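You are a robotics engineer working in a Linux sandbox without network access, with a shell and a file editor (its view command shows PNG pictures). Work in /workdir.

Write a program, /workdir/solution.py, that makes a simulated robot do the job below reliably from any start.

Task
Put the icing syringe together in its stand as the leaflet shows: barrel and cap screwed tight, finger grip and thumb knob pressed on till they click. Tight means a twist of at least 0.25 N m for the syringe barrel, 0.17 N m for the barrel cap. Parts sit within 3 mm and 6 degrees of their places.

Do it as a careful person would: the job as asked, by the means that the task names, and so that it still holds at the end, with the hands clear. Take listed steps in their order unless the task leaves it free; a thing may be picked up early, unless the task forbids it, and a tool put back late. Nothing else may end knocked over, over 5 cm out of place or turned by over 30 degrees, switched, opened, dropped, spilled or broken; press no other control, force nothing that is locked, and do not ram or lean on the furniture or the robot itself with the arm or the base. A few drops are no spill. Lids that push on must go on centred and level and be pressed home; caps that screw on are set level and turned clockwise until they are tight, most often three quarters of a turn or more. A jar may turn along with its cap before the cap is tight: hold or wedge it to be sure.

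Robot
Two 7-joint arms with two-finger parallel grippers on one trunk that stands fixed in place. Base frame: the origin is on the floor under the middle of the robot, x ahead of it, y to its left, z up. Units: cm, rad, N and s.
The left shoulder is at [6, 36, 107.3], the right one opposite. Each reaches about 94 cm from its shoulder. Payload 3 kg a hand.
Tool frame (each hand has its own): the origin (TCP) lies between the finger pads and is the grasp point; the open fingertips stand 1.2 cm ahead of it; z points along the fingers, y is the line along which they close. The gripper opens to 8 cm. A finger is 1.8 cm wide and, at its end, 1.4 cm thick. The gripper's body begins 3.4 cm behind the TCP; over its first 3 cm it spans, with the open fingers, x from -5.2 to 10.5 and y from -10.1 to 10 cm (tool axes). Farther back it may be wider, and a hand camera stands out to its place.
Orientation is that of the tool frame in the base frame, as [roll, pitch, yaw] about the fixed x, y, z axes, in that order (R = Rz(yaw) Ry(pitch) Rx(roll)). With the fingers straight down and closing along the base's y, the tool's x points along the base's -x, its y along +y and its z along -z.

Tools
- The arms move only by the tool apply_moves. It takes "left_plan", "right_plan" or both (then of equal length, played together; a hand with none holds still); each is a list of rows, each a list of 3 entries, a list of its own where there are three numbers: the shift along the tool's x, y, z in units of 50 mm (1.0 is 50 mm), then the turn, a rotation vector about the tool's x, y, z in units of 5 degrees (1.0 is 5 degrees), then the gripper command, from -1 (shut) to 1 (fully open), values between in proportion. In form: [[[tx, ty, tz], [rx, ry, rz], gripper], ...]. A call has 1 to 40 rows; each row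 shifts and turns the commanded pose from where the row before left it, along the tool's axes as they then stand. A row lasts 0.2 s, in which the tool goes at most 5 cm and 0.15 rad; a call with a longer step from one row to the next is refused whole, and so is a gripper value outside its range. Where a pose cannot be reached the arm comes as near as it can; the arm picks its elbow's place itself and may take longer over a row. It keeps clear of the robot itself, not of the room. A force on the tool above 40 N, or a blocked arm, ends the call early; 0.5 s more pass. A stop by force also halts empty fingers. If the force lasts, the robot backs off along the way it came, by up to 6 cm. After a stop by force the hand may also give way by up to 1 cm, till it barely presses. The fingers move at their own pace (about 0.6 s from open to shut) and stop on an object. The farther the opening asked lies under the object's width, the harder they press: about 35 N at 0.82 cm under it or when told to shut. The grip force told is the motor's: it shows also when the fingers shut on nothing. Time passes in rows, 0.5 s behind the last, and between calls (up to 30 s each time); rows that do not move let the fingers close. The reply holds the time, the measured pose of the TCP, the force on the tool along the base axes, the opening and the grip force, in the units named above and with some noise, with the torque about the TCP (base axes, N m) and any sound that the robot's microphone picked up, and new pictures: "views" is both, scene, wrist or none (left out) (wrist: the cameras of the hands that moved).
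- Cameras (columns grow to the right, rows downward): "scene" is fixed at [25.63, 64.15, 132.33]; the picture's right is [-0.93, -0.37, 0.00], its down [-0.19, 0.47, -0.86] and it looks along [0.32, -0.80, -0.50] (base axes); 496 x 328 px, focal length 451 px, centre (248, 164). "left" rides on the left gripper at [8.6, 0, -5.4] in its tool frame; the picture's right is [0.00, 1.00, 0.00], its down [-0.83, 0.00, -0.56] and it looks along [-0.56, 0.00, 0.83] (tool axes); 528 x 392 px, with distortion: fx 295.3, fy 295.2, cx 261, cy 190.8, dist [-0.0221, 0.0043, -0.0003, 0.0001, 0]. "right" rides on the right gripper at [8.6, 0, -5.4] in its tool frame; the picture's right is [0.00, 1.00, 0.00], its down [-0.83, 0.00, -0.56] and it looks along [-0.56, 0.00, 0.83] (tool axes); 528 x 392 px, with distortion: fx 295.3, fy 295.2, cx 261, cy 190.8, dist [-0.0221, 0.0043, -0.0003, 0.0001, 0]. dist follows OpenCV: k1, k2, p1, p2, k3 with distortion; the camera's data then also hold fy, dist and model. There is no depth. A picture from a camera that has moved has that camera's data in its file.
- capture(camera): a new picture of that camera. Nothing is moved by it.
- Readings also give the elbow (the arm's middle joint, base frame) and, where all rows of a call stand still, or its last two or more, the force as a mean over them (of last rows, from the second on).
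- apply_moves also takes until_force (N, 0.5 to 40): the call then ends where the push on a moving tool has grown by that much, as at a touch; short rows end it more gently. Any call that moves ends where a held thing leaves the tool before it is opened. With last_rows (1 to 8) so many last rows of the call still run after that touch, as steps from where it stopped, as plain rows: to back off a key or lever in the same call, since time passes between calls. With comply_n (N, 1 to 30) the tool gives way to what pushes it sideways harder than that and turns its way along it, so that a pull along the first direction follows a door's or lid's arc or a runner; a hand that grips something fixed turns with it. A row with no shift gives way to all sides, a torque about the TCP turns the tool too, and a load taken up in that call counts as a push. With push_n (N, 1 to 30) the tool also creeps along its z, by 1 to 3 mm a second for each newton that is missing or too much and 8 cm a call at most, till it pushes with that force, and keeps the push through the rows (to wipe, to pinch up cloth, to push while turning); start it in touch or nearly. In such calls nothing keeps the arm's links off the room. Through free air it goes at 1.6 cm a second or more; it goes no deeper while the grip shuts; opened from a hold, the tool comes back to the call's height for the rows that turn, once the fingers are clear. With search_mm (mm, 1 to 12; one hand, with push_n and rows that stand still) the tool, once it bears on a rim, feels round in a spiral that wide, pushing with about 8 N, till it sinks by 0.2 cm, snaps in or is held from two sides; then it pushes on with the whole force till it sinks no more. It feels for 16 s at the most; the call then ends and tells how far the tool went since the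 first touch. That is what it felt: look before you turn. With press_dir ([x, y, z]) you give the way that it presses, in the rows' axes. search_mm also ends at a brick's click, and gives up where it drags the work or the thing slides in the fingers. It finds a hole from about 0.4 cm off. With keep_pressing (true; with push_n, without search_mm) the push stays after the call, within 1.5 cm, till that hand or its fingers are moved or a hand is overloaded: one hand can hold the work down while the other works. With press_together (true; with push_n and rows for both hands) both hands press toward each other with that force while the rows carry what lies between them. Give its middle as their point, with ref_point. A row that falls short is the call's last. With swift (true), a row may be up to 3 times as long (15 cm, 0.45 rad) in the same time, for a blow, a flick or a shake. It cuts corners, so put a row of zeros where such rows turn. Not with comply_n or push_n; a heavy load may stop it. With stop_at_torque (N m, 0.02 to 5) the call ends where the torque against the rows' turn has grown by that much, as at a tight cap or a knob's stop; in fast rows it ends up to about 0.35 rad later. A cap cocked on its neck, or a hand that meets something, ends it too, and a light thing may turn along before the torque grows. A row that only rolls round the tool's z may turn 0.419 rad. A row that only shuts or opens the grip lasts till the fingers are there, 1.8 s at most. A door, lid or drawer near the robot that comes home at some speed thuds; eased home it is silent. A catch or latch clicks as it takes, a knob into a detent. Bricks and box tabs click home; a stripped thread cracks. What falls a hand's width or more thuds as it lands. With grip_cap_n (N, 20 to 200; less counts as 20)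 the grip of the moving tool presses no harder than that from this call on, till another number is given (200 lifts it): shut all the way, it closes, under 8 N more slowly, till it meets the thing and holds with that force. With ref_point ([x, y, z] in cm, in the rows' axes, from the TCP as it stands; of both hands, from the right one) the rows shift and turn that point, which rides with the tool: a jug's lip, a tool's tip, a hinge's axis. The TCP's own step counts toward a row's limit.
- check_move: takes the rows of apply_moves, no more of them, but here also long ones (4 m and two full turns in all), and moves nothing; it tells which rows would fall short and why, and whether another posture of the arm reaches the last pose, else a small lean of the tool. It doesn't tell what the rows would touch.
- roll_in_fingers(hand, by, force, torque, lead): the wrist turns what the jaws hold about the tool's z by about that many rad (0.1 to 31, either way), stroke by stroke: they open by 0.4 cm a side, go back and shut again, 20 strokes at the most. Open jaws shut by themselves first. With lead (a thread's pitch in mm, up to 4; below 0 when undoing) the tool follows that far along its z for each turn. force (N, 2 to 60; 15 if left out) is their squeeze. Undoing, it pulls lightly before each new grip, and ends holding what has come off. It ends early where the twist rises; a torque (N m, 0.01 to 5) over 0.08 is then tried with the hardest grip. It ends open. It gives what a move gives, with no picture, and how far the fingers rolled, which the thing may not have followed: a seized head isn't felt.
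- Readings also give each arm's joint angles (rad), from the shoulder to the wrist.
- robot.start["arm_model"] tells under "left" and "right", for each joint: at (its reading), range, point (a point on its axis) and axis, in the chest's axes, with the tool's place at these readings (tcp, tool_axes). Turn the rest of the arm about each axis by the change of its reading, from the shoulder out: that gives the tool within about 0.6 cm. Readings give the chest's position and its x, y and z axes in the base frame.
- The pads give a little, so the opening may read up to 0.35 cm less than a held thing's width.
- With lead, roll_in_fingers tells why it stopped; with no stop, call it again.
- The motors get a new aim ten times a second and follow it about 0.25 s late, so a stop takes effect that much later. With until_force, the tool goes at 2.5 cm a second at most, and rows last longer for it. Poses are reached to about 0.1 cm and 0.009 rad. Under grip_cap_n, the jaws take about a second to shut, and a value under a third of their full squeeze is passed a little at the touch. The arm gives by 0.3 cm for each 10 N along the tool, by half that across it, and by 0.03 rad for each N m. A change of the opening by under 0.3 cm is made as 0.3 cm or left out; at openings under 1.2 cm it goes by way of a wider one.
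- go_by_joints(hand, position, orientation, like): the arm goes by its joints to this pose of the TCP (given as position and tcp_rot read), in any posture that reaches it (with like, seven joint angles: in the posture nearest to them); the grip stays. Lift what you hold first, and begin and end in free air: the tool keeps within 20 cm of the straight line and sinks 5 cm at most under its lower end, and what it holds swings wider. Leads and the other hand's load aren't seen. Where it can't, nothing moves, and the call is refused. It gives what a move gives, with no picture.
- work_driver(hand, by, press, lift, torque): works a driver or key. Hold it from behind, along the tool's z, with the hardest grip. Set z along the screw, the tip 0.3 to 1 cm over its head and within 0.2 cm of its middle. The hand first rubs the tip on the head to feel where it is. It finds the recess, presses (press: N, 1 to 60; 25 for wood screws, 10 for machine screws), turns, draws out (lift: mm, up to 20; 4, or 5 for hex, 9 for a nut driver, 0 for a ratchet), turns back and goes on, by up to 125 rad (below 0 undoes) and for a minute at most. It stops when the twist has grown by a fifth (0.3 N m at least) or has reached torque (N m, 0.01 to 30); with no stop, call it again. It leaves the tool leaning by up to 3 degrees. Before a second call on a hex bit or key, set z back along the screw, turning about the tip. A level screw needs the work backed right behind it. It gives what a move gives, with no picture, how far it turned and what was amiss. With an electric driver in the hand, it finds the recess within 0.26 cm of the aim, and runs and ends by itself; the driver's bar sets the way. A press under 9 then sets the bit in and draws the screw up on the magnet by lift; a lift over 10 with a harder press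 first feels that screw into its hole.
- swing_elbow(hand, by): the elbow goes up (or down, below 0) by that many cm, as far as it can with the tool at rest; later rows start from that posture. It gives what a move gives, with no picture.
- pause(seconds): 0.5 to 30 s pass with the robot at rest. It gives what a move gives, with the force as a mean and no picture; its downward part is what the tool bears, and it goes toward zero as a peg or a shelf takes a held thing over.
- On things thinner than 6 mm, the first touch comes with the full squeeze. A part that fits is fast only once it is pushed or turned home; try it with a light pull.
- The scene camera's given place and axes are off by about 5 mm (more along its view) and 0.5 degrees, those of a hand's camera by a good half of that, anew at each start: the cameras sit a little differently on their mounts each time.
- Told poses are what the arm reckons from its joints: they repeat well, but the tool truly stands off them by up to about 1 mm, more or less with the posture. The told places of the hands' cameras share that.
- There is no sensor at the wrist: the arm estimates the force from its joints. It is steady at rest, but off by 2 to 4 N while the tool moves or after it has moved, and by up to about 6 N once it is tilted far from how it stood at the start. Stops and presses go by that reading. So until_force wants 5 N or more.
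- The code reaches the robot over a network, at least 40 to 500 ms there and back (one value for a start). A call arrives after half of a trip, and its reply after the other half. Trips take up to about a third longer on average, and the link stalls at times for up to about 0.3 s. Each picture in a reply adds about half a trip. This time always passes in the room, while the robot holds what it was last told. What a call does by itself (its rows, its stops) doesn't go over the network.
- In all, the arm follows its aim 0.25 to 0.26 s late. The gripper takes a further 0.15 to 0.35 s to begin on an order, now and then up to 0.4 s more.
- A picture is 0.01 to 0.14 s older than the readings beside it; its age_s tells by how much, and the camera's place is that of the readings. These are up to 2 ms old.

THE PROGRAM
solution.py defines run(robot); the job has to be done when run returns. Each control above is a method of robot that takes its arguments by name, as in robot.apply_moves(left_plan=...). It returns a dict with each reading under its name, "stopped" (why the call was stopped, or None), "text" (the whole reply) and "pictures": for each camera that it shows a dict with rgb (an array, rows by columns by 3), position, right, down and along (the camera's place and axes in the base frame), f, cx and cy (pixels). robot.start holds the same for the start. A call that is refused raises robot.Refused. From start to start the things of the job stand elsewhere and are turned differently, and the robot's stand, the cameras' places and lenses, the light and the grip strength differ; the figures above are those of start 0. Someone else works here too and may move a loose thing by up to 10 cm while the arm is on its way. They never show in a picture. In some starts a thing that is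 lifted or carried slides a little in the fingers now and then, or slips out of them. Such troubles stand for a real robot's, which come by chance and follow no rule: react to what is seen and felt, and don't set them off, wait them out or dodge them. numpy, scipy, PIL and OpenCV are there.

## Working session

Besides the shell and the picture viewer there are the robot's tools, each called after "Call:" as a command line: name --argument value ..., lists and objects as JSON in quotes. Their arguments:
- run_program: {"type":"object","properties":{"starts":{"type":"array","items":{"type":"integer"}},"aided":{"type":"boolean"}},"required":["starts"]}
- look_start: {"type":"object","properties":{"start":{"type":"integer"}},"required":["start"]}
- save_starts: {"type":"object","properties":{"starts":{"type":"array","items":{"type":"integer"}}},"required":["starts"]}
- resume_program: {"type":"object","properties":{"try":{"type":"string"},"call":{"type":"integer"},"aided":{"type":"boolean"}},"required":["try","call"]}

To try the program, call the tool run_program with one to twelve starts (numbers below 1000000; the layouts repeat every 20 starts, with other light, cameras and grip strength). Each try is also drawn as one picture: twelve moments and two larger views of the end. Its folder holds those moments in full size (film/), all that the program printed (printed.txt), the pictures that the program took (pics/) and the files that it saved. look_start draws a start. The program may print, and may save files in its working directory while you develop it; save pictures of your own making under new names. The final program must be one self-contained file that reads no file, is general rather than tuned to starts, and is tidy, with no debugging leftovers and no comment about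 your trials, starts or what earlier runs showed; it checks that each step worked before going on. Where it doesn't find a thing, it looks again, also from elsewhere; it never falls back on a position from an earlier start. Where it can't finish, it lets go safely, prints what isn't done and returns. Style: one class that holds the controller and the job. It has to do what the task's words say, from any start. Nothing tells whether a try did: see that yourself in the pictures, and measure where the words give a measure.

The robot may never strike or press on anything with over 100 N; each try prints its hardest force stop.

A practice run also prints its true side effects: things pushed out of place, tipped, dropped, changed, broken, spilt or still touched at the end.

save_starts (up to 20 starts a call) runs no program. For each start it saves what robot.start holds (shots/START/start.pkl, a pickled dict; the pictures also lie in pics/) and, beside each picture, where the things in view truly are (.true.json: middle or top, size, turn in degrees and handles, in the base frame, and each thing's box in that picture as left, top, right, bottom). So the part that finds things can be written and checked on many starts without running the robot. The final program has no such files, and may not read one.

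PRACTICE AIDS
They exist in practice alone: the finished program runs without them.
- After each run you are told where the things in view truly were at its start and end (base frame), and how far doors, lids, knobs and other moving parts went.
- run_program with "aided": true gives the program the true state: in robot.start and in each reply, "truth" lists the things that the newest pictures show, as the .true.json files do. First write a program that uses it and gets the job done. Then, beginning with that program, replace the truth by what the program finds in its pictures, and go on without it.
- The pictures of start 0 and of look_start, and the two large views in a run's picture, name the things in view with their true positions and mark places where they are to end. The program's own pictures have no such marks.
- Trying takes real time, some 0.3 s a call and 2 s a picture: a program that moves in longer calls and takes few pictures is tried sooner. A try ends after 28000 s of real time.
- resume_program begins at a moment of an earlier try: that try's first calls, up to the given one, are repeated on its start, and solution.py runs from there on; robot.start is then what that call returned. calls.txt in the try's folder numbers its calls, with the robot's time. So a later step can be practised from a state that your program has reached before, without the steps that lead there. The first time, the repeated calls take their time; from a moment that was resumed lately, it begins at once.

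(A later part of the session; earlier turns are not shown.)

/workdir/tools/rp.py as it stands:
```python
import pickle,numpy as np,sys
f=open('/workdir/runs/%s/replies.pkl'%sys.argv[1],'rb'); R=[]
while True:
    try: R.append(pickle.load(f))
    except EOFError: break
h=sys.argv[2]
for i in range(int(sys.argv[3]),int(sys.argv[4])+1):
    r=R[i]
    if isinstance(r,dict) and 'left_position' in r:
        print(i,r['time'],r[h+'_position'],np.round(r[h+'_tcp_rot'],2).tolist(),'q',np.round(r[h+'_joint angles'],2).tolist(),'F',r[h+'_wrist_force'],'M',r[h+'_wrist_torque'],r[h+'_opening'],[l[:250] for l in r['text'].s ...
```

```bash
cd /workdir; cat src/5_job.py | sed -n 1,420p
```

```text
# ---------------------------------------------------------------- the job

def part(seat, mouth, holds, squeeze, tilts, slant=0, touch=6, short=0.35, play=0.28, shut=0):
    """seat, mouth: heights of its bottom over the table when it is home, and when it can first meet the rest.
    holds: (height of the gripped spot, how far the TCP stays behind it, width); the first is the one to put it in with,
    at up to slant degrees off its axis. The fingers close with the force squeeze, to the opening shut at the least.
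    tilts: how it may be set down for a new grasp, the best first; from those under 60 it falls upright.
    It goes down till the force touch, and may then be short of its seat by short; when its step is done, by play."""
    return Record(seat=seat, mouth=mouth, holds=holds, squeeze=squeeze, tilts=tilts, slant=slant, touch=touch,
                  short=short, play=play, shut=shut)


SQUAT, TALL = (0, 15, 30, 45, 55, 90, 103), (0, 8, 15, 90)
CORNERS = 5.77  # the ring's width across its corners
PARTS = {  # in the leaflet's order; the seal may stay high, for the barrel drives it home
    'ring': part(5.6, 6.5, [(1.65, 0.75, 5.0), (1.05, 0.6, 5.0), (1.05, 0.3, CORNERS)], 30, SQUAT, slant=30, touch=8),
    'nozzle': part(3.0, 6.0, [(5.2, 0.75, 2.08), (4.6, 0.5, 2.08)], 25, (64, 80), slant=75, short=1.4),
    'seal': part(6.3, 8.7, [(0.33, 1.0, 3.95)], 20, SQUAT, touch=19, short=2.7, play=1.55, shut=3.6),
    'barrel': part(6.87, 8.7, [(8.5, 0.5, 3.94), (7.0, 0.4, 3.94)], 32, TALL, short=1.75),
    'plunger': part(8.7, 16.9, [(11.4, 0.3, 1.0), (7.0, 0.7, 1.0), (4.5, 0.5, 1.0)], 25, TALL, short=1.0),
    'cap': part(15.7, 22.2, [(2.45, 0.85, 2.0), (0.8, 0.6, 5.0)], 200, SQUAT, short=1.1),
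    'grip': part(17.3, 22.2, [(0.85, 0.85, 3.0)], 200, SQUAT, short=0.7),
    'knob': part(21.2, 22.2, [(1.0, 0.5, 2.8)], 200, SQUAT, short=0.6),
}
SNAPPED = ('grip', 'knob')
THREAD, PITCH = 900, 0.3  # degrees from where a thread takes to where it is home; its rise in one turn
FINGER_GAP = 1.2  # how much wider than a part the fingers open
TRIES = 12
MOVED = 14  # a thing that is gone from its place is first looked for within this distance
SURE, FAIR = 0.48, 0.33  # shares of a model's edges that a picture bears out


class SyringeJob:
    """One hand works at a time while the other is parked. A step that fails raises RuntimeError and is tried again."""

    def __init__(self, robot):
        self.robot, self.now = robot, robot.start
        self.arms = {hand: make_arm(robot.start, hand) for hand in SIDE}
        self.cameras = {hand: Record(mount=np.eye(4), wood=None) for hand in SIDE}
        self.openings, self.hand = dict.fromkeys(SIDE, 8.0), 'right'
        self.things, self.leaflets, self.table, self.backdrop = {}, [], None, height_map(())
        self.load, self.carried, self.seated, self.fastened = None, set(), {}, set()
        self.turned = {'barrel': 0, 'cap': 0}
        self.failures, self.chance = 0, np.random.default_rng(0)

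    # ------------------------------------------------------------ moving

    def reading(self, name):
        return np.array(self.now[f'{self.hand}_{name}'])

    def tool(self, hand=None):
        hand = hand or self.hand
        return frame(self.now[hand + '_position'], Rotation.from_euler('xyz', self.now[hand + '_tcp_rot']).as_matrix())

    def rows(self, poses):
        steps = np.linalg.inv([self.tool(), *poses[:-1]]) @ poses
        grip = self.openings[self.hand] / 4 - 1
        return [[(s[:3, 3] / 5).tolist(), (np.degrees(log(s[:3, :3])) / 5).tolist(), grip] for s in steps]

    def rolls(self, degrees, count):
        """Rows that turn the tool about its own z; above 0 that is clockwise."""
        return [[[0, 0, 0], [0, 0, float(degrees) / count / 5], self.openings[self.hand] / 4 - 1]] * count

    def send(self, rows, **options):
        self.now = self.robot.apply_moves(**{self.hand + '_plan': rows}, **options)
        if self.load and not self.holding(self.load.width):
            name, self.load = self.load.name, None
            raise RuntimeError(f'the {name} slipped out of the fingers')

    def holding(self, width):
        return self.reading('gripper_force') > 0.8 and -0.25 - 0.08 * width < self.reading('opening') - width < 0.3

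    def line(self, start, goal, step):
        """Poses after start up to goal, a row apart."""
        return pose_of(paced(stance(self.arms[self.hand], np.array([start, goal])), step))

    def move(self, poses):
        for first in range(0, len(poses), 40):
            chunk = poses[first:first + 40]
            self.send(self.rows(chunk))
            miss = np.linalg.inv(chunk[-1]) @ self.tool()
            if self.now['stopped'] or np.linalg.norm(miss[:3, 3]) > 1.5 or np.linalg.norm(log(miss[:3, :3])) > 0.06:
                raise RuntimeError('the arm did not get where it was sent')

    def rise(self, by):
        """Straight up, slowly at first."""
        clear = raised(self.tool(), 1.5)
        self.move(np.concatenate([self.line(self.tool(), clear, 0.8), self.line(clear, raised(clear, by - 1.5), 3)]))

    def settle(self, goal):
        """Goes to a pose closely; a last short step downward takes the joints out of their dead band."""
        for _ in range(3):
            self.move(np.concatenate([self.line(self.tool(), raised(goal, 0.3), 2.5), [goal]]))
            if np.linalg.norm((self.tool() - goal)[:3, 3] * (1, 1, 0.25)) < 0.065:
                return

    def descend(self, goal, force, step=0.4):
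        """Goes down till the goal or till it bears with this force; the greater that is, the more slowly."""
        poses = self.line(self.tool(), goal, min(step, 4 / force))
        for first in range(0, len(poses), 40):
            self.send(self.rows(poses[first:first + 40]), until_force=force)
            if self.now['stopped']:
                return

    def push(self, rows, force, **options):
        """Plays rows while pressing straight down."""
        self.send(rows, push_n=force, press_dir=(-self.tool()[2, :3]).tolist(), **options)

    def set_opening(self, opening):
        self.load, self.openings[self.hand] = None, min(float(opening), 8.0)
        self.send(self.rolls(0, 1))

    def close_on(self, width, squeeze, shut=0):
        opening, self.openings[self.hand] = self.openings[self.hand], shut
        self.send(self.rolls(0, 1), grip_cap_n=squeeze)
        if not self.holding(width):
            self.set_opening(opening)
            raise RuntimeError('the fingers did not close on the part')

    def maps(self, without=(), margins=MARGINS):
        heights = height_map([t for name, t in self.things.items() if name not in without], self.backdrop)
        return [widened(heights, margin) for margin in margins]

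    def cloud(self):
        """Points on the hand and its load, in the tool frame."""
        if not self.load:
            return hand_cloud(self.openings[self.hand])
        load = apply(self.load.hold, SHAPES[self.load.name].skin[::2])
        return np.concatenate([hand_cloud(self.load.width), load]).astype(np.float32)

    def rate(self, hand, poses, cloud, maps, reserve=0):
        """What each pose costs in room, joint margins and way to go; infinite where it cannot be taken.
        reserve is how far the wrist must then still be able to turn clockwise."""
        cost = np.array([np.inf, 3, 1.2, 0.4, 0])[clearance(poses, cloud, maps)]
        free, arm = np.flatnonzero(cost < np.inf), self.arms[hand]
        if len(free):
            start, goals = stance(arm, self.tool(hand)), stance(arm, poses[free])
            joints, missing, links = postures(arm, self.now[hand + '_joint angles'], start, goals)
            margin = np.minimum(joints - arm.limits[:, 0], arm.limits[:, 1] - joints - (0, 0, 0, 0.1, 0, 0, 0)).min(1)
            margin = np.minimum(margin, np.radians(wrist_room(arm, joints)[0] - reserve))
            usable = (missing < 0.003) & (margin > 0.1) & (link_room(links, maps[0]) > 0)
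            cost[free] += np.where(usable, 6 * ramp(-margin, -0.5, 0) ** 2, np.inf)
            cost[free] += 0.2 * abs(goals[:, 5] - start[5]) + 0.05 * np.maximum(0, -arm.side * goals[:, 1] - 10)
        return cost + min(self.failures, 4) * self.chance.random(len(poses))

    def cheapest(self, poses, cost):
        if cost.min() == np.inf:
            raise RuntimeError('there is no room for the hand')
        return poses[cost.argmin()]

    def travel(self, goal):
        """Goes to a pose, straight or by a bend, rising over what is in the way. A load is carried low."""
        arm, cloud, (bare, *wide) = self.arms[self.hand], self.cloud(), self.maps(margins=(0, 2.25, 1.25))
        start, end = stance(arm, np.array([self.tool(), goal]))
        maps = np.maximum(np.clip(wide, TABLE + 2, TABLE + 31), bare)
        for heights, span in product(maps, ((0, 99), (0, 42), (48, 99))):
            corners = np.array([start, start, end, end])
            corners[1:3, 0] = np.clip(corners[1:3, 0], *span)
            way = np.array([start, *paced(corners, 1.2)])
            if self.load:
                way[1:-1, 2] = min(start[2], end[2])
            room = np.minimum(headroom(pose_of(way), cloud, [heights])[0],
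                              link_room(postures(arm, self.reading('joint angles'), start, way)[2], heights) + 1)
            room[0] *= room[0] > -50  # it may begin right at the wall
            way[:, 2] = arch(way[:, 2] - np.minimum(room, 0), 1.2)
            if way[:, 2].max() > max(118, start[2] + 1, end[2] + 1):
                continue
            poses = pose_of(paced(np.array([start, *way, end]), 3.5 if self.load else 4.3))
            sparse = poses[::-1][::len(poses) // 40 + 1][::-1]
            if 'fall short' not in self.robot.check_move(**{self.hand + '_plan': self.rows(sparse)})['text']:
                return self.move(poses)
        raise RuntimeError('there is no clear way for the arm')

    def park(self):
        side = SIDE[self.hand]
        self.travel(pointing_down((34, 59 * side, 108), -55 * side, 15))

    def use(self, hand):
        if hand != self.hand:
            self.park()
            self.hand = hand

    # ------------------------------------------------------------ looking

    def look(self):
        picture = self.robot.capture(camera=self.hand)['pictures'][self.hand]
        held = [apply(self.load.hold, solid) for solid in SOLIDS[self.load.name]] if self.load else []
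        return make_view(picture, self.cameras[self.hand], float(self.reading('opening')), self.tool(), held)

    def look_twice(self, pose, point):
        """Two views of a point under the hand: one from turned aside, if there is room, and one from over this pose."""
        cloud, maps, views = self.cloud(), self.maps(), []
        for choices in ((80, -80, 55, -55, 30, -30), (0,)):
            spins, lifts = np.array(list(product(choices, (0, 3, 6, 10, 16, -3, -5)))).T
            poses = frame(np.outer(lifts, Z)) @ spun(pose, point, spins)
            cost = self.rate(self.hand, poses, cloud, maps) - abs(spins) / 60 + (lifts / 7) ** 2 + 6 * (lifts < 0)
            if cost.min() < np.inf or not spins.any():
                self.travel(self.cheapest(poses, cost))
                views.append(self.look())
        return views

    def look_round(self, point, distance, count):
        """Views of a point from well different sides."""
        yaws, tilts = np.array(list(product(range(0, 360, 20), (-10, -25)))).T
        poses = pointing_down((0, 0, 0), yaws, tilts)
        poses[:, :3, 3] = point - poses[:, :3, :3] @ (CAMERA_PLACE + distance * CAMERA_AXIS)
        cost, chosen, views = self.rate(self.hand, poses, self.cloud(), self.maps()), [], []
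        while len(chosen) < count and cost.min() < np.inf:
            chosen.append(cost.argmin())
            cost[abs(wrap(yaws - yaws[chosen[-1]])) < 70] = np.inf
        now, then = (stance(self.arms[self.hand], p)[..., 5] for p in (self.tool(), poses[chosen]))
        for i in np.argsort(then)[::1 if not chosen or now < then.mean() else -1]:
            self.travel(poses[chosen[i]])
            views.append(self.look())
        return views or [self.look()]

    def look_at_stand(self):
        """Two views from over the stand, in which it is measured anew."""
        for _ in range(3):
            if 'stand' not in self.things:
                self.find('stand')
            stand = self.things['stand']
            over = apply(stand.pose, (stand.shape.skin[:, 2].max() + 6) * Z)
            poses = pointing_down(over, heading(-self.tool()[:3, 0]) + np.arange(0, 360, 30))
            views = self.look_twice(self.cheapest(poses, self.rate(self.hand, poses, self.cloud(), self.maps())), over)
            if self.track('stand', views):
                return views
        raise RuntimeError('the stand is not where it seemed to be')

    def sweep(self):
        """Views of the whole table from above, with both hands."""
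        views = []
        for hand in sorted(SIDE, key=lambda hand: hand != self.hand):
            self.use(hand)
            self.openings[hand] = 8.0
            for y in (50, 34, 18, 2) if hand == 'left' else (-36, -20, -4, 12):
                self.travel(pointing_down((53, y, 110), -90 * SIDE[hand], -22) @ frame(-CAMERA_PLACE))
                views.append(self.look())
        return views

    def others(self, name):
        """What may screen a thing from the cameras."""
        skipped = ('seal', 'holder') if name == 'seal' else (name,)
        return self.leaflets + [thing for thing in self.things.values() if thing.name not in skipped]

    def search(self, name, views, least=FAIR, near=(0, 0), within=np.inf, enough=1.2 * SURE):
        """Looks for a thing in these views, within so far of a place, and notes its pose; tells whether it is there.
        Where no resting pose fits well enough, the likeliest spots are tried at any tilt."""
        known, grounds = self.others(name), (PEG_HEIGHT, 0) if name == 'seal' else (0,)
        model = self.stack_shape() if name == 'stand' else SHAPES[name]
        cells = self.table & (np.linalg.norm(CELLS - near[:2], axis=-1) < within)
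        guesses = search_table(name, views, known, cells, grounds, model)
        found, rounds = guesses[:1], 0 if name == 'stand' else 3
        while guesses and len(found) <= rounds and max(t.match * min(1, t.shown + 0.2) for t in found) < enough:
            found.append(search_round(guesses[0], views, known))
            found[-1].score *= found[-1].match > SURE
            guesses = [guess for guess in guesses if np.linalg.norm(middle_of(guess) - middle_of(guesses[0])) > 3]
        stand = self.things.get('stand')
        if name in self.carried and stand and np.linalg.norm(stand.pose[:2, 3] - near[:2]) < within:
            found.append(self.search_seat(name, views))
        found = [thing for thing in found if thing.match > least and thing.score > 0.6 * FAIR]
        if found:
            self.things[name] = max(found, key=lambda thing: thing.score)
            self.complete(name, views)
        return bool(found)

    def search_seat(self, name, views):
        reach = min(PARTS[name].mouth - PARTS[name].seat, 3) + 1.6
        return search_stand(name, views, self.others(name), self.seat_pose(name, 0), reach)

    def complete(self, name, views):
        """What the outline alone does not tell: that a thing rests on the table, which end is its top, and how the
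        seal's holder lies."""
        thing, holder, resting = self.things[name], self.things.get('holder'), rested(self.things[name], RESTING)
        shift, swing = difference(thing, resting.pose)
        if thing.slack is not RESTING and abs(shift[2]) < 0.9 and swing < 6:
            fit([resting], views, self.others(name))
            thing = self.things[name] = resting if resting.match > thing.match - 0.05 else thing
        if name == 'barrel' and lies(thing):
            thing = self.things[name] = slid_home(thing, views, self.others(name))
        if name == 'barrel' and barrel_upside(thing, views, self.others(name)) < -1:
            thing.pose = upended(thing)
        if name == 'knob' and knob_upside(thing, views, self.others(name)) < -0.1:
            thing.pose = upended(thing)
            fit([thing], views, self.others(name))
        if name == 'seal' and thing.pose[2, 2] < 0:
            thing.pose = upended(thing)
        if name == 'seal' and abs(middle_of(thing)[2] - 0.3 - TABLE - PEG_HEIGHT) < 0.4:
            if not holder or np.linalg.norm((apply(holder.pose, -HOLDER_PEG * X) - thing.pose[:3, 3])[:2]) > 1:
                self.things['holder'] = find_holder(thing, views, self.others('holder'))

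    def find(self, name):
        """Looks for a thing whose place is not known: round the hand, then over the whole table."""
        self.things.pop(name, None)
        if not self.load:
            self.openings[self.hand] = 8.0
        below = self.tool()[:3, 3] * (1, 1, 0) + TABLE * Z
        views = self.look_round(below, 42 if self.load else 34, 3)
        self.review(views)
        if self.search(name, views, SURE, below, MOVED) or self.search(name, views):
            return
        if self.load:
            self.set_down()
        views += self.sweep()
        self.review(views)
        if not self.search(name, views):
            raise RuntimeError(f'the {name} is not to be seen')

    def inspect(self, name):
        """Looks at a thing anew, from near and from three sides."""
        middle = middle_of(self.things[name])
        self.use('left' if middle[1] > 0 else 'right')
        self.openings[self.hand] = 8.0
        views = self.look_round(middle, 22, 3)
        self.review(views, but=name)
        if not self.search(name, views, FAIR, middle, MOVED, 1.5 * SURE):
            self.find(name)

    def review(self, views, but=None):
        """Checks the things that these views show well, and looks anew for those that are no longer in their places."""
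        gone = []
        for name, thing in self.things.items():
            if name not in ('holder', but):
                trial = altered(thing)
                fit([trial], views, self.others(name), (3, 1.5))
                if trial.shown > 0.7 and trial.match < 0.8 * FAIR:
                    gone.append(name)
        for name in gone:
            self.search(name, views, SURE, middle_of(self.things[name]), MOVED)

    def track(self, name, views):
        """Measures a thing in close views; tells whether it was where it had been thought to be."""
        thing = self.things[name]
        before = thing.pose
        fit([thing], views, self.others(name), (7, 4.5, 3, 2, 1.5, 1, 0.8))
        if thing.match < FAIR:
            if not self.search(name, views, FAIR + 0.04, middle_of(thing), MOVED):
                self.find(name)
                return False
        elif thing.match < SURE:
            self.search(name, views, thing.match + 0.08, middle_of(thing), 4)
        self.complete(name, views)
        self.review(views, but=name)
        thing = self.things[name]
        thing.pose = aligned(thing.pose, before, LOOKS[name][1])
        shift, swing = difference(thing, before)
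        return np.linalg.norm(shift) < 0.8 and swing < 17

    def check_hold(self, views):
        """Measures how the load sits in the fingers, for it may have slid or swung."""
        load, views, trials = self.load, [from_tool(view) for view in views], []
        downward, model = unit(-self.tool()[2, :3] * (1, 0, 1)), HELD_SHAPES[load.name]
        if load.name == 'seal':  # it is soft, and may be squashed between the fingers
            across, squash = load.hold[1, :3], max(0, 1 - self.reading('opening') / 3.85)
            model = shape([solid @ (np.eye(3) - squash * np.outer(across, across)) for solid in model.solids])
        for swing, slide in product((0, 12, -12, 25, -25), (0, 0.35, 0.7, 1.2)):
            pose = frame(slide * downward, turn(Y, swing)) @ load.hold
            trials.append(make_thing(load.name, pose, GRIPPED, model))
            fit(trials[-1:], views, (), (6, 4, 3, 2, 1.5, 1))
        best = max(trials, key=lambda trial: trial.match + 0.06 * (trial is trials[0]))
        best.pose = aligned(best.pose, load.hold, LOOKS[load.name][1])
        shift, swing = difference(best, load.hold)
        if best.match > FAIR and (np.linalg.norm(shift) > 0.22 or swing > 2.5):
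            load.hold = best.pose

    def survey(self):
        """Finds the table, the leaflets and the parts, and measures how the cameras sit on the hands."""
        self.hand = 'right'
        self.use('left')
        views = self.sweep()
        for camera in self.cameras.values():
            camera.wood = wood_chroma([v for v in views if v.camera is camera])
        self.map_room(views)
        if not self.search('stand', views, 0.2):
            self.find('stand')
        for name in ('ring', 'cap', 'knob'):
            self.search(name, views, 0.2)
        close = []
        for hand in ('right', 'left'):
            self.use(hand)
            close += self.look_round(self.things['stand'].pose[:3, 3] + 4 * Z, 23, 3)
        marks = {name: rested(thing, PINNED) for name, thing in self.things.items() if abs(thing.pose[2, 2]) > 0.99}
        cameras = list(self.cameras.values())
        for _ in range(2):
            fit(list(marks.values()), views + close, self.leaflets, (5, 4, 3, 2, 1.5, 1, 0.8), cameras)
        if marks['stand'].match < 0.9 * SURE:
            raise RuntimeError('the views of the stand do not agree')
        self.things = {'stand': altered(marks['stand'], slack=RESTING)}
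        for name in ('ring', 'cap', 'knob', 'barrel', 'plunger', 'grip', 'nozzle', 'seal'):
            self.search(name, views)
        self.map_room(views)

    def map_room(self, views):
        """The table's top, and a height map of what is not part of the job: leaflets, wall and clutter."""
        wood, seen = wood_cells(views)
        self.table, self.leaflets = table_top(wood), find_leaflets(views, wood, seen)
        heights = cv2.morphologyEx(height_map(self.leaflets), cv2.MORPH_CLOSE, np.ones((3, 3)))
        for leaflet in self.leaflets:
            heights[map_cells(leaflet.pose[:3, 3] + 7.25 * X)[0]:] = TABLE + 100
        known = widened(height_map(self.things.values(), heights), 2)[map_cells(CELLS)] > TABLE + 1
        clutter = (cv2.erode(self.table.astype(np.uint8), np.ones((5, 5))) > 0) & seen & (wood < 0.4) & ~known
        for height in np.arange(1.5, 12, 1.5):
            cells = map_cells(CELLS[clutter])
            heights[cells] = np.maximum(heights[cells], TABLE + height + 0.5)
            clutter &= wood_cells(views, height)[0] < 0.4
        self.backdrop = heights

    # ------------------------------------------------------------ taking parts up

    def grasp_grid(self, name, density):
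        """Slants off a part's axis, spins about it, and offsets along the fingers; at a density above 0, scattered."""
        period = LOOKS[name][1]
        spins = np.arange(0, 360, period) if period else heading(self.things[name].pose[2]) + np.arange(0, 360, 15)
        grid = np.array(list(product(range(-165, 181, 15), spins, [0])) * max(1, density * (40 if period else 6)))
        return (grid + (density > 0) * self.chance.uniform(-1, 1, grid.shape) * (7.5, 0 if period else 7.5, 0.2)).T

    def grasps(self, name, density):
        """The ways to pinch a part across its axis from above, cheapest first.
```

```bash
cd /workdir; cat src/5_job.py | sed -n 420,948p
```

```text
        """The ways to pinch a part across its axis from above, cheapest first.
        For a tight spot (density above 0) more of them are tried, with the fingers less open, and also askew: the part
        then turns into line as they close."""
        thing, maps, found = self.things[name], self.maps([name]), []
        slants, spins, backs = self.grasp_grid(name, density)
        skews, gap = ((0, 10, -10, 20, -20), 0.9) if density else ((0,), FINGER_GAP)
        for (kind, (height, behind, width)), skew in product(enumerate(PARTS[name].holds), skews):
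            opening = width / np.cos(np.radians(skew)) + 1.9 * np.tan(np.radians(abs(skew))) + gap
            flats, cloud = 30 if name == 'ring' and width < CORNERS else 0, hand_cloud(opening)
            axes = turn(Z, spins + flats) @ turn(Y, slants) @ DOWN
            grasps = frame(height * Z, axes) @ frame(np.outer(behind + backs, -Z))
            poses = spun(thing.pose @ grasps, apply(thing.pose, height * Z), skew)
            index = np.flatnonzero((poses[:, 2, 2] < -0.3) & (abs(poses[:, 2, 1]) < 0.55))
            index = index[clearance(poses[index], cloud, maps[:1]) > 0][:150 * max(1, density)]
            index = index[~brushes(poses[index], opening, thing)]
            for hand in SIDE:
                costs = self.rate(hand, poses[index], cloud, maps) + 0.3 * (hand != self.hand)
                costs += 6 * abs(poses[index, 2, 1]) + 2 * (1 + poses[index, 2, 2]) + abs(skew) / 20
                found += [Record(hand=hand, approach=np.linalg.inv(thing.pose) @ poses[i], opening=opening, cost=cost,
                                 hold=np.linalg.inv(grasps[i]), kind=kind, slant=abs(slants[i]), width=width,
                                 rest=None, shift=None) for i, cost in zip(index, costs) if cost < np.inf]
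        return sorted(found, key=lambda grasp: grasp.cost)

    def seat_pose(self, name, spin):
        """Where a part belongs, turned by spin about the stand's axis."""
        stand, spec = self.things['stand'].pose, PARTS[name]
        return frame((*apply(stand, 6 * Z)[:2], TABLE + spec.seat), turn(Z, heading(stand[:3, 0]) + spin))

    def seat_spin(self, name, hand, hold, width):
        """The best turn at which a hand can put in a part held like this, and its cost."""
        spins, spec = np.arange(0, 360, LOOKS[name][1] or 15), PARTS[name]
        if name == 'grip':  # its wings go across two flats, as near as can be to the way the leaflet shows them
            spins = spins + 60 * round((90 - heading(self.things['stand'].pose[:3, 0])) / 60)
        poses = raised(self.seat_pose(name, spins), max(1, spec.short)) @ np.linalg.inv(hold)
        cloud, maps = hand_cloud(width + FINGER_GAP), self.maps(['stand', name])
        cost = self.rate(hand, poses, cloud, maps, 170 if name in self.turned else 0)
        cost += self.rate(hand, raised(poses, spec.mouth - spec.seat + 1.5), cloud, maps)
        cost[clearance(poses, cloud, [widened(height_map([self.things['stand']]), 0.25)]) == 0] = np.inf
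        return spins[cost.argmin()], cost.min() / 2

    def open_room(self, name):
        """For each cell: how far it lies from things other than this one, and how far from the table's edge."""
        taken = self.maps([name], [0.25])[0][map_cells(CELLS)] > TABLE + 0.2
        return [cv2.distanceTransform(free.astype(np.uint8), cv2.DIST_L2, 5) * CELL for free in (~taken, self.table)]

    def free_spots(self, name):
        """Places on the table with room round them, near the stand, and what each costs."""
        room, inland = self.open_room(name)
        stand = self.things['stand'].pose[:2, 3] if 'stand' in self.things else self.tool()[:2, 3]
        score = np.minimum(room, 9) + np.minimum(inland, 10) - 0.1 * np.linalg.norm(CELLS - stand, axis=-1)
        score -= 6 * ramp(CELLS[..., 0], 55, 75)
        score[(room < 4) | (inland < 4)] = -9
        return [(CELLS[cell], (score.max() - score[cell]) / 3) for cell in peaks(score, 6, 6) if score[cell] > -9]

    def rest_pose(self, name, hand, hold, width, tilt, spots, may_brush=False):
        """The best pose in which a hand can let go of a part held like this, and its cost. The part is tilted so about
        the fingers' line; it may fall the last bit, and farther where it is to stand on its edge."""
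        if not spots:
            return None, np.inf
        leans = turn(Y, [tilt, -tilt] if tilt else [0]) @ turn(Z, 90 - heading(hold[1]))
        axes = (turn(Z, np.arange(0, 360, 20))[:, None] @ leans).reshape(-1, 3, 3)
        model, falls = SHAPES[name], (0, 1, 2) if tilt > 90 else (0, 0.3)
        shifts = np.c_[-(axes @ model.middle)[:, :2], np.full(len(axes), TABLE - (model.skin @ axes[0, 2]).min())]
        rests = np.concatenate([frame(shifts + (*spot, fall), axes) for (spot, _), fall in product(spots, falls)])
        poses = rests @ np.linalg.inv(hold)
        cost = self.rate(hand, poses, hand_cloud(width + FINGER_GAP), self.maps([name]))
        cost += np.repeat([extra + 3 * fall for (_, extra), fall in product(spots, falls)], len(axes))
        cost += (tilt >= 90) * 2 * self.chance.random(len(cost))  # so that a pose that is of no use is not taken twice
        for i in np.argsort(cost)[:8]:
            if may_brush or not brushes(poses[[i]], width + FINGER_GAP, make_thing(name, rests[i]))[0]:
                return rests[i], cost[i]
        return None, np.inf

    def direct_grasp(self, name, grasps):
        """The best of these grasps that serves to put the part in, if any."""
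        best, least = None, np.inf
        for grasp in sorted(grasps, key=lambda grasp: grasp.cost + grasp.slant / 15):
            cost = grasp.cost + grasp.slant / 15
            if grasp.kind == 0 and grasp.slant <= PARTS[name].slant + 1 and cost < least:
                cost += self.seat_spin(name, grasp.hand, grasp.hold, grasp.width)[1]
                best, least = (grasp, cost) if cost < least else (best, least)
        return best

    def relay_grasp(self, name, grasps):
        """The best of these grasps that serves to set the part down, at the first of its tilts that can be had."""
        best, least, spots = None, np.inf, self.free_spots(name)
        for tilt in PARTS[name].tilts:
            for grasp in grasps[:20]:
                if grasp.cost < least:
                    cost = grasp.cost + self.rest_pose(name, grasp.hand, grasp.hold, grasp.width, tilt, spots)[1]
                    best, least = (altered(grasp, rest=tilt), cost) if cost < least else (best, least)
            if best:
                return best

    def plan_grasp(self, name):
        """The grasp to take: one to put the part in with, or else one to set it down in a better pose."""
        for density in (0, 1, 5):
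            kinds = {}
            for grasp in self.grasps(name, density):
                kinds.setdefault((grasp.hand, grasp.kind, round(heading(grasp.hold[::2, 2]) / 15)), grasp)
            grasps = list(kinds.values())
            best = self.direct_grasp(name, grasps) or self.relay_grasp(name, grasps)
            if best:
                return best

    def lanes(self, name):
        """Shifts that would bring a part into the open, and what each costs; the best first.
        A part that lies goes rather along its axis, and a squat one so that it tips onto its bottom."""
        thing, (bare, wide), inland = self.things[name], self.maps([name], [0, 0.75]), self.open_room(name)[1]
        points, middle, axis, lanes = apply(thing.pose, thing.shape.skin[::4]), middle_of(thing), thing.pose[:3, 2], []
        for bearing, length in product(heading(axis) + np.arange(0, 360, 15), (3, 5, 8, 11)):
            ahead = turn(Z, bearing)[:, 0]
            way = points + np.arange(1, length + 1)[:, None, None] * ahead
            blocked = (way[..., 2] + 0.3 < bare[map_cells(way)]).mean(1).max()
            if blocked < 0.15 and inland[table_cells(way[-1])].min() > 2:
                grasps = pointing_down(middle + length * ahead + Z, np.arange(0, 360, 30))
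                crowded = 1 - clearance(grasps, hand_cloud(5)[::3], [wide]).mean()
                askew = 1 + ahead @ axis if PARTS[name].tilts is SQUAT else 1 - abs(ahead @ axis)
                lanes.append((length * ahead, 8 * crowded + 20 * blocked + 2 * askew * lies(thing) + 0.1 * length))
        return sorted(lanes, key=lambda lane: lane[1])

    def fingertip_spots(self, thing, ahead, drags, count):
        """Random spots behind a part, or just over its top, from which a fingertip can move it; and their run-ups."""
        points, middle, draw = apply(thing.pose, thing.shape.skin), middle_of(thing), self.chance.uniform
        if drags:
            top = points[points[:, 2] > points[:, 2].max() - 0.15]
            return self.chance.choice(top, count) + 0.45 * Z, np.zeros(count)
        aside, tall = np.cross(Z, ahead), np.ptp(points[:, 2])
        behind, gaps = ((points - middle) @ ahead)[abs((points - middle) @ aside) < 1.8].min(), draw(1.2, 3.2, count)
        spots = middle + np.outer(behind - gaps, ahead) + np.outer(draw(-0.7, 0.7, count), aside)
        tips_over = PARTS[thing.name].tilts is SQUAT and lies(thing)
        heights = 0.6 * tall if tips_over else draw(0, 0.6 * tall if tall < 5 else 1, count)
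        spots[:, 2] = points[:, 2].min() + 0.2 + heights
        return spots, gaps - 0.7

    def plan_shove(self, name):
        """The best way to get a part into the open with the shut fingers, or with the lower of the open ones:
        pushed from behind, or else dragged by its top."""
        thing, maps, best, count = self.things[name], self.maps([name]), Record(cost=np.inf), 600
        for (shift, extra), opening, drags in product(self.lanes(name), (0, 8), (False, True)):
            extra, cloud = extra + opening / 8 + 5 * drags, hand_cloud(opening)
            if extra + 3 > best.cost:
                continue
            leans = self.chance.normal(0, 0.4, (count, 3)) * (1, 1, 0)
            axes = exp(leans) @ turn(Z, self.chance.uniform(0, 360, count)) @ DOWN
            spots, runups = self.fingertip_spots(thing, unit(shift), drags, count)
            poses, ways = frame(spots - lowest_tip(axes, opening), axes), shift + np.outer(runups, unit(shift))
            index = np.flatnonzero(clearance(raised(poses, -0.6 * drags), cloud[::4], maps[:1]))[:80]
            index = index[~brushes(poses[index], opening, thing)]
            for hand in SIDE if len(index) else ():
                cost = extra + 2 * np.linalg.norm(leans[index], axis=1)
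                for share in (0, 0.5, 1):
                    cost += self.rate(hand, frame(share * ways[index]) @ poses[index], cloud, maps) / 3
                if cost.min() < best.cost:
                    i = index[cost.argmin()]
                    best = Record(hand=hand, approach=np.linalg.inv(thing.pose) @ poses[i], opening=opening,
                                  shift=ways[i], drags=drags, cost=cost.min())
        if best.cost == np.inf:
            raise RuntimeError(f'there is no way to get at the {name}')
        return best

    def reach_for(self, name):
        """Brings the fingers round a part, or up to one that has to be pushed first. Returns the plan and its goal."""
        for round_ in range(6):
            for needed in ('stand', name):
                if needed not in self.things:
                    self.find(needed)
            plan, thing = self.plan_grasp(name), self.things[name]
            if not plan and not round_:
                self.inspect(name)
                continue
            plan = plan or self.plan_shove(name)
            self.use(plan.hand)
            self.openings[self.hand] = min(plan.opening, 8.0)
            if self.track(name, self.look_twice(raised(thing.pose @ plan.approach, 8), middle_of(thing))):
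                goal = self.things[name].pose @ plan.approach
                if clearance(goal[None], self.cloud(), self.maps([name], [0]))[0]:
                    break
        else:
            raise RuntimeError(f'the {name} is not where it seemed to be')
        self.settle(raised(goal, 2.5 if plan.shift is None else 6))
        self.descend(goal, 7)
        if np.linalg.norm((self.tool() - goal)[:3, 3]) > 0.3:
            raise RuntimeError(f'the fingers met something on their way to the {name}')
        return plan, goal

    def shove(self, name, plan):
        start = self.tool()
        if plan.drags:
            self.descend(raised(start, -0.8), 5)
            self.push(self.rows(self.line(self.tool(), frame(plan.shift) @ self.tool(), 0.6)), 5)
        else:
            self.descend(frame(plan.shift) @ start, 12)
            self.move(self.line(self.tool(), frame(-0.3 * unit(plan.shift)) @ self.tool(), 1))
        self.things[name].pose = frame(0.8 * (self.tool() - start)[:3, 3] * (1, 1, 0)) @ self.things[name].pose
        self.rise(7)

    def pick(self, name):
        """Takes a part up. The load's rest is the tilt at which it has to be set down for a new grasp, or None."""
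        for _ in range(4):
            plan, goal = self.reach_for(name)
            if plan.shift is None:
                break
            self.shove(name, plan)
        else:
            raise RuntimeError(f'the {name} stays in a tight spot')
        if name == 'seal' and (self.failures or name in self.carried):  # the fingertips must go right down beside it
            self.descend(raised(goal, -0.35), 5, 0.08)
        self.close_on(plan.width, PARTS[name].squeeze, PARTS[name].shut)
        miss = (np.linalg.inv(goal) @ self.tool())[:3, 3] * (1, 0, 1)
        self.load = Record(name=name, width=plan.width, hold=frame(-miss) @ plan.hold, rest=plan.rest, tried=0)
        self.carried.add(name)
        del self.things[name]
        self.rise(3)

    def set_down(self):
        """Sets the load down on a free spot of the table, at the planned tilt or else the first that can be had."""
        load, spots = self.load, self.free_spots(self.load.name)
        tilts = sorted(PARTS[load.name].tilts, key=lambda tilt: tilt != load.rest)
        for may_brush, tilt in product((False, True), tilts):
            rest, cost = self.rest_pose(load.name, self.hand, load.hold, load.width, tilt, spots, may_brush)
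            if cost < np.inf:
                break
        else:
            raise RuntimeError(f'there is no place to set the {load.name} down')
        self.check_hold(self.look_twice(raised(rest, 3) @ np.linalg.inv(load.hold), rest[:3, 3]))
        self.settle(raised(rest, 1) @ np.linalg.inv(load.hold))
        self.descend(raised(rest, -0.5) @ np.linalg.inv(load.hold), 5)
        self.set_opening(load.width + FINGER_GAP)
        self.things[load.name] = make_thing(load.name, rest, TUMBLED if tilt % 90 else RESTING)
        self.rise(6)

    # ------------------------------------------------------------ putting parts in

    def stack_shape(self):
        """The stand with the parts that are in it."""
        parts = [apply(place, solid) for name, place in self.seated.items() for solid in SOLIDS[name]]
        return shape(SOLIDS['stand'] + parts)

    def note_seated(self, name, spin):
        self.things.pop(name, None)
        self.seated[name] = frame(PARTS[name].seat * Z, turn(Z, spin))
        self.things['stand'].shape = self.stack_shape()

    def unseat(self, name):
        del self.seated[name]
        self.things['stand'].shape = self.stack_shape()

    def rod_tip(self, views):
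        """Where the plunger's tip is; its rod may lean a little."""
        rod = make_thing('rod', self.seat_pose('knob', 0) @ frame(0.95 * Z), (0.2, 0.2, 0.1, 1, 1, 1))
        fit([rod], views, (), (6, 4, 2.5, 1.5, 1))
        return rod.pose[:2, 3]

    def insert(self, name):
        """Brings the held part over the stand and lowers it till it bears."""
        spec, load = PARTS[name], self.load
        for _ in range(4):
            if 'stand' not in self.things:
                self.find('stand')
            if not self.load:
                raise RuntimeError('the stand was moved')
            spin, cost = self.seat_spin(name, self.hand, load.hold, load.width)
            if cost == np.inf:
                self.set_down()
                raise RuntimeError(f'this hand cannot put the {name} in')
            over = raised(self.seat_pose(name, spin), spec.mouth - spec.seat + (4.2 if name == 'nozzle' else 2.5))
            views = self.look_twice(over @ np.linalg.inv(load.hold), over[:3, 3])
            self.check_hold(views)
            if self.track('stand', views):
                break
        else:
            raise RuntimeError('the stand is not where it seemed to be')
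        seat = self.seat_pose(name, spin)
        if name in ('cap', 'knob'):
            seat[:2, 3] = self.rod_tip(views)
        goal = seat @ np.linalg.inv(load.hold)
        self.settle(raised(goal, spec.mouth - spec.seat + 0.6))
        load.tried += 1
        self.descend(raised(goal, -0.4 - spec.touch / 15), spec.touch)
        if not self.now['stopped']:
            raise RuntimeError(f'the stand is not under the {name}')
        if self.height_over_seat() > spec.short:
            self.push(self.rolls(0, 4), 10, search_mm=3)
            self.descend(raised(self.tool(), -self.height_over_seat() - 0.5), spec.touch)
        if self.height_over_seat() > spec.short:
            raise RuntimeError(f'the {name} did not go in')
        if name in SNAPPED:
            self.press_home(name)
        self.note_seated(name, spin)
        if name == 'ring' and not self.failures:
            self.offset_stand()

    def offset_stand(self):
        """Tightening will drag the stand clockwise, so the ring first turns it a little the other way."""
        stand = self.things['stand']
        self.send(self.rows(spun(self.tool(), stand.pose[:3, 3], [4, 8, 12])))
        stand.pose = spun(stand.pose, stand.pose[:3, 3], 10)

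    def height_over_seat(self):
        return (self.tool() @ self.load.hold)[2, 3] - TABLE - PARTS[self.load.name].seat

    def press_home(self, name):
        """Presses on till the part clicks."""
        for force in (28, 34):
            self.descend(raised(self.tool(), -0.6 - force / 15), force)
            if 'snap' in self.now['text']:
                return self.fastened.add(name)

    def press_with_tips(self, name):
        """Presses a part that sits too high with the fingertips, one on each side of the stand's axis."""
        self.openings[self.hand] = 2.3 if name == 'seal' else 1.3
        self.look_at_stand()
        seat = self.seat_pose(name, heading(self.seated[name][:3, 0]))
        top = {'seal': 1.9, 'grip': 1.15}.get(name, SHAPES[name].skin[:, 2].max())
        yaws = heading(seat[:3, 0]) + np.arange(0, 360, LOOKS[name][1] or 30)
        poses = pointing_down(apply(seat, (top + 3.2) * Z), yaws)
        pose = self.cheapest(poses, self.rate(self.hand, poses, self.cloud(), self.maps(['stand'])))
        self.travel(raised(pose, 5))
        self.settle(pose)
        self.descend(raised(pose, -2.3), 8)
        self.press_home(name)
        self.rise(7)

    def mount(self, name):
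        """Fetches a part and puts it in its place. It is set down for a new grasp where the first does not serve, or
        where it twice did not go in."""
        for _ in range(5):
            if name not in self.things and not self.load:
                self.find(name)
            if name in self.things and self.is_home(self.things[name], PARTS[name].short + 0.2):
                return self.note_seated(name, heading(self.things[name].pose[:3, 0] @ self.seat_pose(name, 0)[:3, :3]))
            if not self.load:
                self.pick(name)
            if self.load.rest is None and self.load.tried < 2:
                return self.insert(name)
            self.set_down()
        raise RuntimeError(f'the {name} could not be brought upright')

    # ------------------------------------------------------------ screwing

    def steady_twist(self):
        self.now = self.robot.pause(seconds=0.5)
        return self.reading('wrist_torque')[2]

    def twist(self, rows, width, push):
        """Turns what the fingers hold while pressing the stand onto the table, and lets go.
        Returns the twist that it bore, against the reading with open fingers."""
        self.push(self.rolls(0, 5), push)
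        self.push(rows(), push)
        if self.now['stopped']:
            raise RuntimeError('the turn was stopped')
        loaded = self.steady_twist()
        self.set_opening(width + FINGER_GAP)
        return loaded - self.steady_twist()

    def stroke(self, name, axis, degrees, push):
        """One clockwise stroke of the wrist on a part that stands on its thread; returns the twist at its end."""
        spec, arm = PARTS[name], self.arms[self.hand]
        height, behind, width = spec.holds[0]
        if not self.load:
            ahead, back = wrist_room(arm, self.reading('joint angles')) - 25
            if ahead < degrees:
                back = min(back, max(degrees, 120) - ahead)
                self.send(self.rows(raised(self.tool(), 1)[None]) + self.rolls(-back, int(back / 22) + 1))
            lift = spec.seat + height + behind + PITCH * max(0, THREAD - self.turned[name]) / 360
            self.settle(pointing_down((*axis, TABLE + lift), heading(-self.tool()[:3, 0])))
            self.close_on(width, spec.squeeze)
        if name == 'barrel' and not self.turned[name]:  # it has to press the seal in before its thread takes
            self.push(self.rolls(0, 12), 27)
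        degrees = min(degrees, wrist_room(arm, self.reading('joint angles'))[0] - 25)
        twist = self.twist(lambda: self.rolls(degrees, int(degrees / (15 if degrees > 45 else 5)) + 1), width, push)
        self.turned[name] += degrees
        if twist < 0.12:  # a part that turns freely draws the fingers to its axis; one that they slip on does not
            axis[:] = self.tool()[:2, 3]
        return twist

    def reach_over(self, name):
        """Brings the open fingers down round a part that stands on its thread."""
        spec = PARTS[name]
        height, behind, width = spec.holds[0]
        self.openings[self.hand] = width + FINGER_GAP
        self.look_at_stand()
        goal = pointing_down(apply(self.seat_pose(name, 0), (height + behind + 0.8) * Z), heading(-self.tool()[:3, 0]))
        self.settle(raised(goal, 3.5))
        self.descend(goal, 7)
        if self.now['stopped']:
            raise RuntimeError(f'the fingers met something on their way to the {name}')

    def screw_barrel(self):
        if not self.load:
            self.reach_over('barrel')
        axis, firm = self.tool()[:2, 3], 0
        while firm < 2:
            if self.turned['barrel'] > 1.6 * THREAD:
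                self.unseat('barrel')
                raise RuntimeError('the barrel does not get tight')
            left = THREAD - 15 - self.turned['barrel']
            degrees, push = (min(left, 270), 14) if left > 20 and not firm else (13 if firm else 22, 18)
            firm += self.stroke('barrel', axis, degrees, push) > (0.27 if firm else 0.32)
        self.rise(8)

    def screw_cap(self):
        """The boss slips in the fingers before the cap is tight, so the last bit is done by the rim."""
        if self.turned['cap'] < THREAD + 30:
            if not self.load:
                self.reach_over('cap')
            axis = self.tool()[:2, 3]
            while self.turned['cap'] < THREAD + 30:
                self.stroke('cap', axis, max(40, min(THREAD + 40 - self.turned['cap'], 270)), 7)
            self.rise(7)
        if not self.tighten_cap():
            self.turned['cap'] = THREAD - 360
            raise RuntimeError('the cap does not get tight')

    def tighten_cap(self):
        """Short strokes on the cap's rim, with the hand aslant to clear the rod.
        The cap is tight when it bears the twist twice, or when it drags the pressed stand round with it."""
        height, _, width = PARTS['cap'].holds[1]
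        self.openings[self.hand] = width + FINGER_GAP
        self.look_at_stand()
        before, middle = self.things['stand'].pose, apply(self.seat_pose('cap', 0), height * Z)
        yaws, tilts = np.array(list(product(range(0, 360, 15), (-60, -70, 60, 70)))).T
        poses, cloud, maps = pointing_down(middle, yaws, tilts) @ frame(-0.3 * Z), self.cloud(), self.maps(['stand'])
        cost = sum(self.rate(self.hand, spun(poses, middle, spin), cloud, maps) for spin in (18, -12))
        cost[brushes(poses, width + FINGER_GAP, self.things['stand'])] = np.inf
        start, firm = self.cheapest(poses, cost), []
        self.travel(raised(start, 8))
        self.settle(raised(start, 2))
        self.descend(start, 7)
        while sum(firm) < 2 and len(firm) < 6:
            self.settle(spun(start, middle, 8 * (firm.count(False) % 3)))  # where they slip, the fingers try elsewhere
            self.close_on(width, 32)
            twist = self.twist(lambda: self.rows(spun(self.tool(), middle, [-3, -6, -9])), width, 11)
            firm.append(twist > 0.24)
        self.rise(8)
        if sum(firm) == 2:
            return True
        self.look_at_stand()
        return difference(self.things['stand'], before)[1] > 3

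    # ------------------------------------------------------------ checking

    def is_home(self, thing, above):
        """Whether a measured part stands on the stand's axis, upright, and no higher than this over its seat."""
        if 'stand' not in self.things:
            return False
        seat = aligned(self.seat_pose(thing.name, 0), thing.pose, 60 if thing.name == 'ring' else 0)
        shift, swing = difference(thing, raised(seat, self.things['stand'].pose[2, 3] - TABLE))
        if thing.name == 'seal':  # it may hang askew on the nozzle, so its highest point counts
            return np.linalg.norm(shift[:2]) < 0.6 and shift[2] + swing / 30 < above and swing < 40
        return np.linalg.norm(shift[:2]) < 0.35 and shift[2] < above and swing < 7

    def confirm(self, name):
        """Looks whether the newest part is home. If it is not even in, it counts as loose again, where it is seen."""
        views, spec = self.look_at_stand(), PARTS[name]
        place = self.seated[name]
        self.unseat(name)
        thing = make_thing(name, self.things['stand'].pose @ place, TUMBLED)
        fit([thing], views, self.others(name), (3, 2, 1.5, 1, 0.8))
        if thing.match < 1.15 * SURE and name not in self.fastened:
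            rival = self.search_seat(name, views)
            thing = rival if rival.match > thing.match + 0.08 and rival.score > FAIR else thing
        if name in self.fastened or thing.match > 0.8 * FAIR and self.is_home(thing, spec.short + 0.2):
            self.note_seated(name, heading(place[:3, 0]))
            return self.is_home(thing, spec.play)
        if thing.match > FAIR:
            self.things[name] = thing
        raise RuntimeError(f'the {name} is not in its place')

    # ------------------------------------------------------------ the whole

    def assemble(self, name):
        if name not in self.seated:
            self.mount(name)
            if name in self.turned:
                self.turned[name] = 0
        if name in self.turned and name not in self.fastened:
            self.screw_barrel() if name == 'barrel' else self.screw_cap()
            self.fastened.add(name)
        if self.load:
            self.set_opening(self.load.width + FINGER_GAP)
            self.rise(7)
        if not self.confirm(name) and name not in self.fastened:
            self.press_with_tips(name)
            if not self.confirm(name) and name not in self.fastened:
                raise RuntimeError(f'the {name} sits too high')

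    def draw_back(self):
        """Gets the hand clear after a failure; a part that is already in the stand is let go."""
        if self.load.name in self.seated if self.load else self.reading('gripper_force') > 4:
            self.set_opening(self.reading('opening') + FINGER_GAP)
        lift = np.clip(108 - self.tool()[2, 3], 0, 2 if self.load else 7)
        self.send(self.rows(self.line(self.tool(), raised(self.tool(), lift), 1)))

    def attempt(self, step, *arguments):
        """Does a step; after a failure it draws back and tries again, a little differently."""
        for self.failures in range(TRIES):
            try:
                if self.failures:
                    self.draw_back()
                return step(*arguments)
            except (RuntimeError, ValueError, self.robot.Refused) as error:
                trouble = error
        raise RuntimeError(trouble)

    def withdraw(self):
        self.draw_back()
        if self.load:
            self.set_down()
        self.park()

    def run(self):
        left = list(PARTS)
        try:
            self.attempt(self.survey)
            while left:
                self.attempt(self.assemble, left[0])
                left.pop(0)
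        except RuntimeError as error:
            print(f'Not done: {", ".join(left)}; {error}.')
        try:
            self.attempt(self.withdraw)
        except RuntimeError as error:
            print(f'Not done: parking the hand; {error}.')


def run(robot):
    SyringeJob(robot).run()
```

```bash
cd /workdir; python tools/rp.py 039_start86 right 44 66; cat runs/039_start86/printed.txt | head -40; sed -n 40,70p runs/039_start86/calls.txt
```

```text
44 64.8 [34.02, -59.01, 107.79] [-3.14, 0.27, -2.18] q [-0.38, -0.6, -0.39, 2.6, 0.05, 1.13, -1.69] F [1.7, 2.0, -0.8] M [0.03, 0.14, 0.04] 8.0 
47 68.6 [34.03, -59.03, 107.77] [-3.14, 0.27, -2.18] q [-0.38, -0.6, -0.39, 2.6, 0.05, 1.13, -1.69] F [1.3, 2.3, -0.9] M [-0.15, 0.01, 0.04] 8.0 
50 102.5 [34.04, -59.07, 107.76] [3.14, 0.27, -2.18] q [-0.38, -0.6, -0.39, 2.6, 0.05, 1.13, -1.69] F [0.4, 1.2, -1.1] M [0.24, -0.11, -0.05] 8.0 
52 106.5 [39.16, 1.91, 84.18] [-3.14, 0.52, -1.98] q [0.5, 0.37, 0.47, 2.28, 2.15, -0.04, -2.42] F [0.8, 3.1, -1.6] M [0.05, -0.18, -0.01] 6.2 
54 108.8 [39.2, 1.86, 91.28] [-3.14, 0.52, -1.98] q [-0.24, 0.52, 1.29, 2.3, 1.93, -0.39, -2.33] F [0.0, 2.3, -1.2] M [-0.03, -0.32, -0.06] 6.2 
61 111.6 [39.2, 1.77, 98.23] [-3.14, 0.52, -1.98] q [-0.42, 0.55, 1.51, 2.18, 2.21, -0.56, -2.64] F [0.5, 2.4, -1.4] M [0.1, -0.2, 0.07] 6.2 
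Not done: ring, nozzle, seal, barrel, plunger, cap, grip, knob; there is no clear way for the arm.
Not done: parking the hand; there is no clear way for the arm.
40 56.0 s check_move
41 60.5 s apply_moves
42 60.6 s capture
43 60.7 s check_move
44 64.8 s apply_moves
45 64.9 s capture
46 65.0 s check_move
47 68.6 s apply_moves
48 68.7 s capture
49 98.8 s check_move
50 102.5 s apply_moves
51 102.7 s check_move
52 106.5 s apply_moves
53 106.5 s capture
54 108.8 s apply_moves
55 109.0 s check_move
56 109.1 s check_move
57 109.2 s check_move
58 109.2 s check_move
59 109.3 s check_move
60 109.4 s check_move
61 111.6 s apply_moves
62 111.8 s check_move
63 111.9 s check_move
64 112.0 s check_move
65 112.1 s check_move
66 112.1 s check_move
67 112.2 s check_move
68 114.4 s apply_moves
69 114.6 s check_move
70 114.7 s check_move
```

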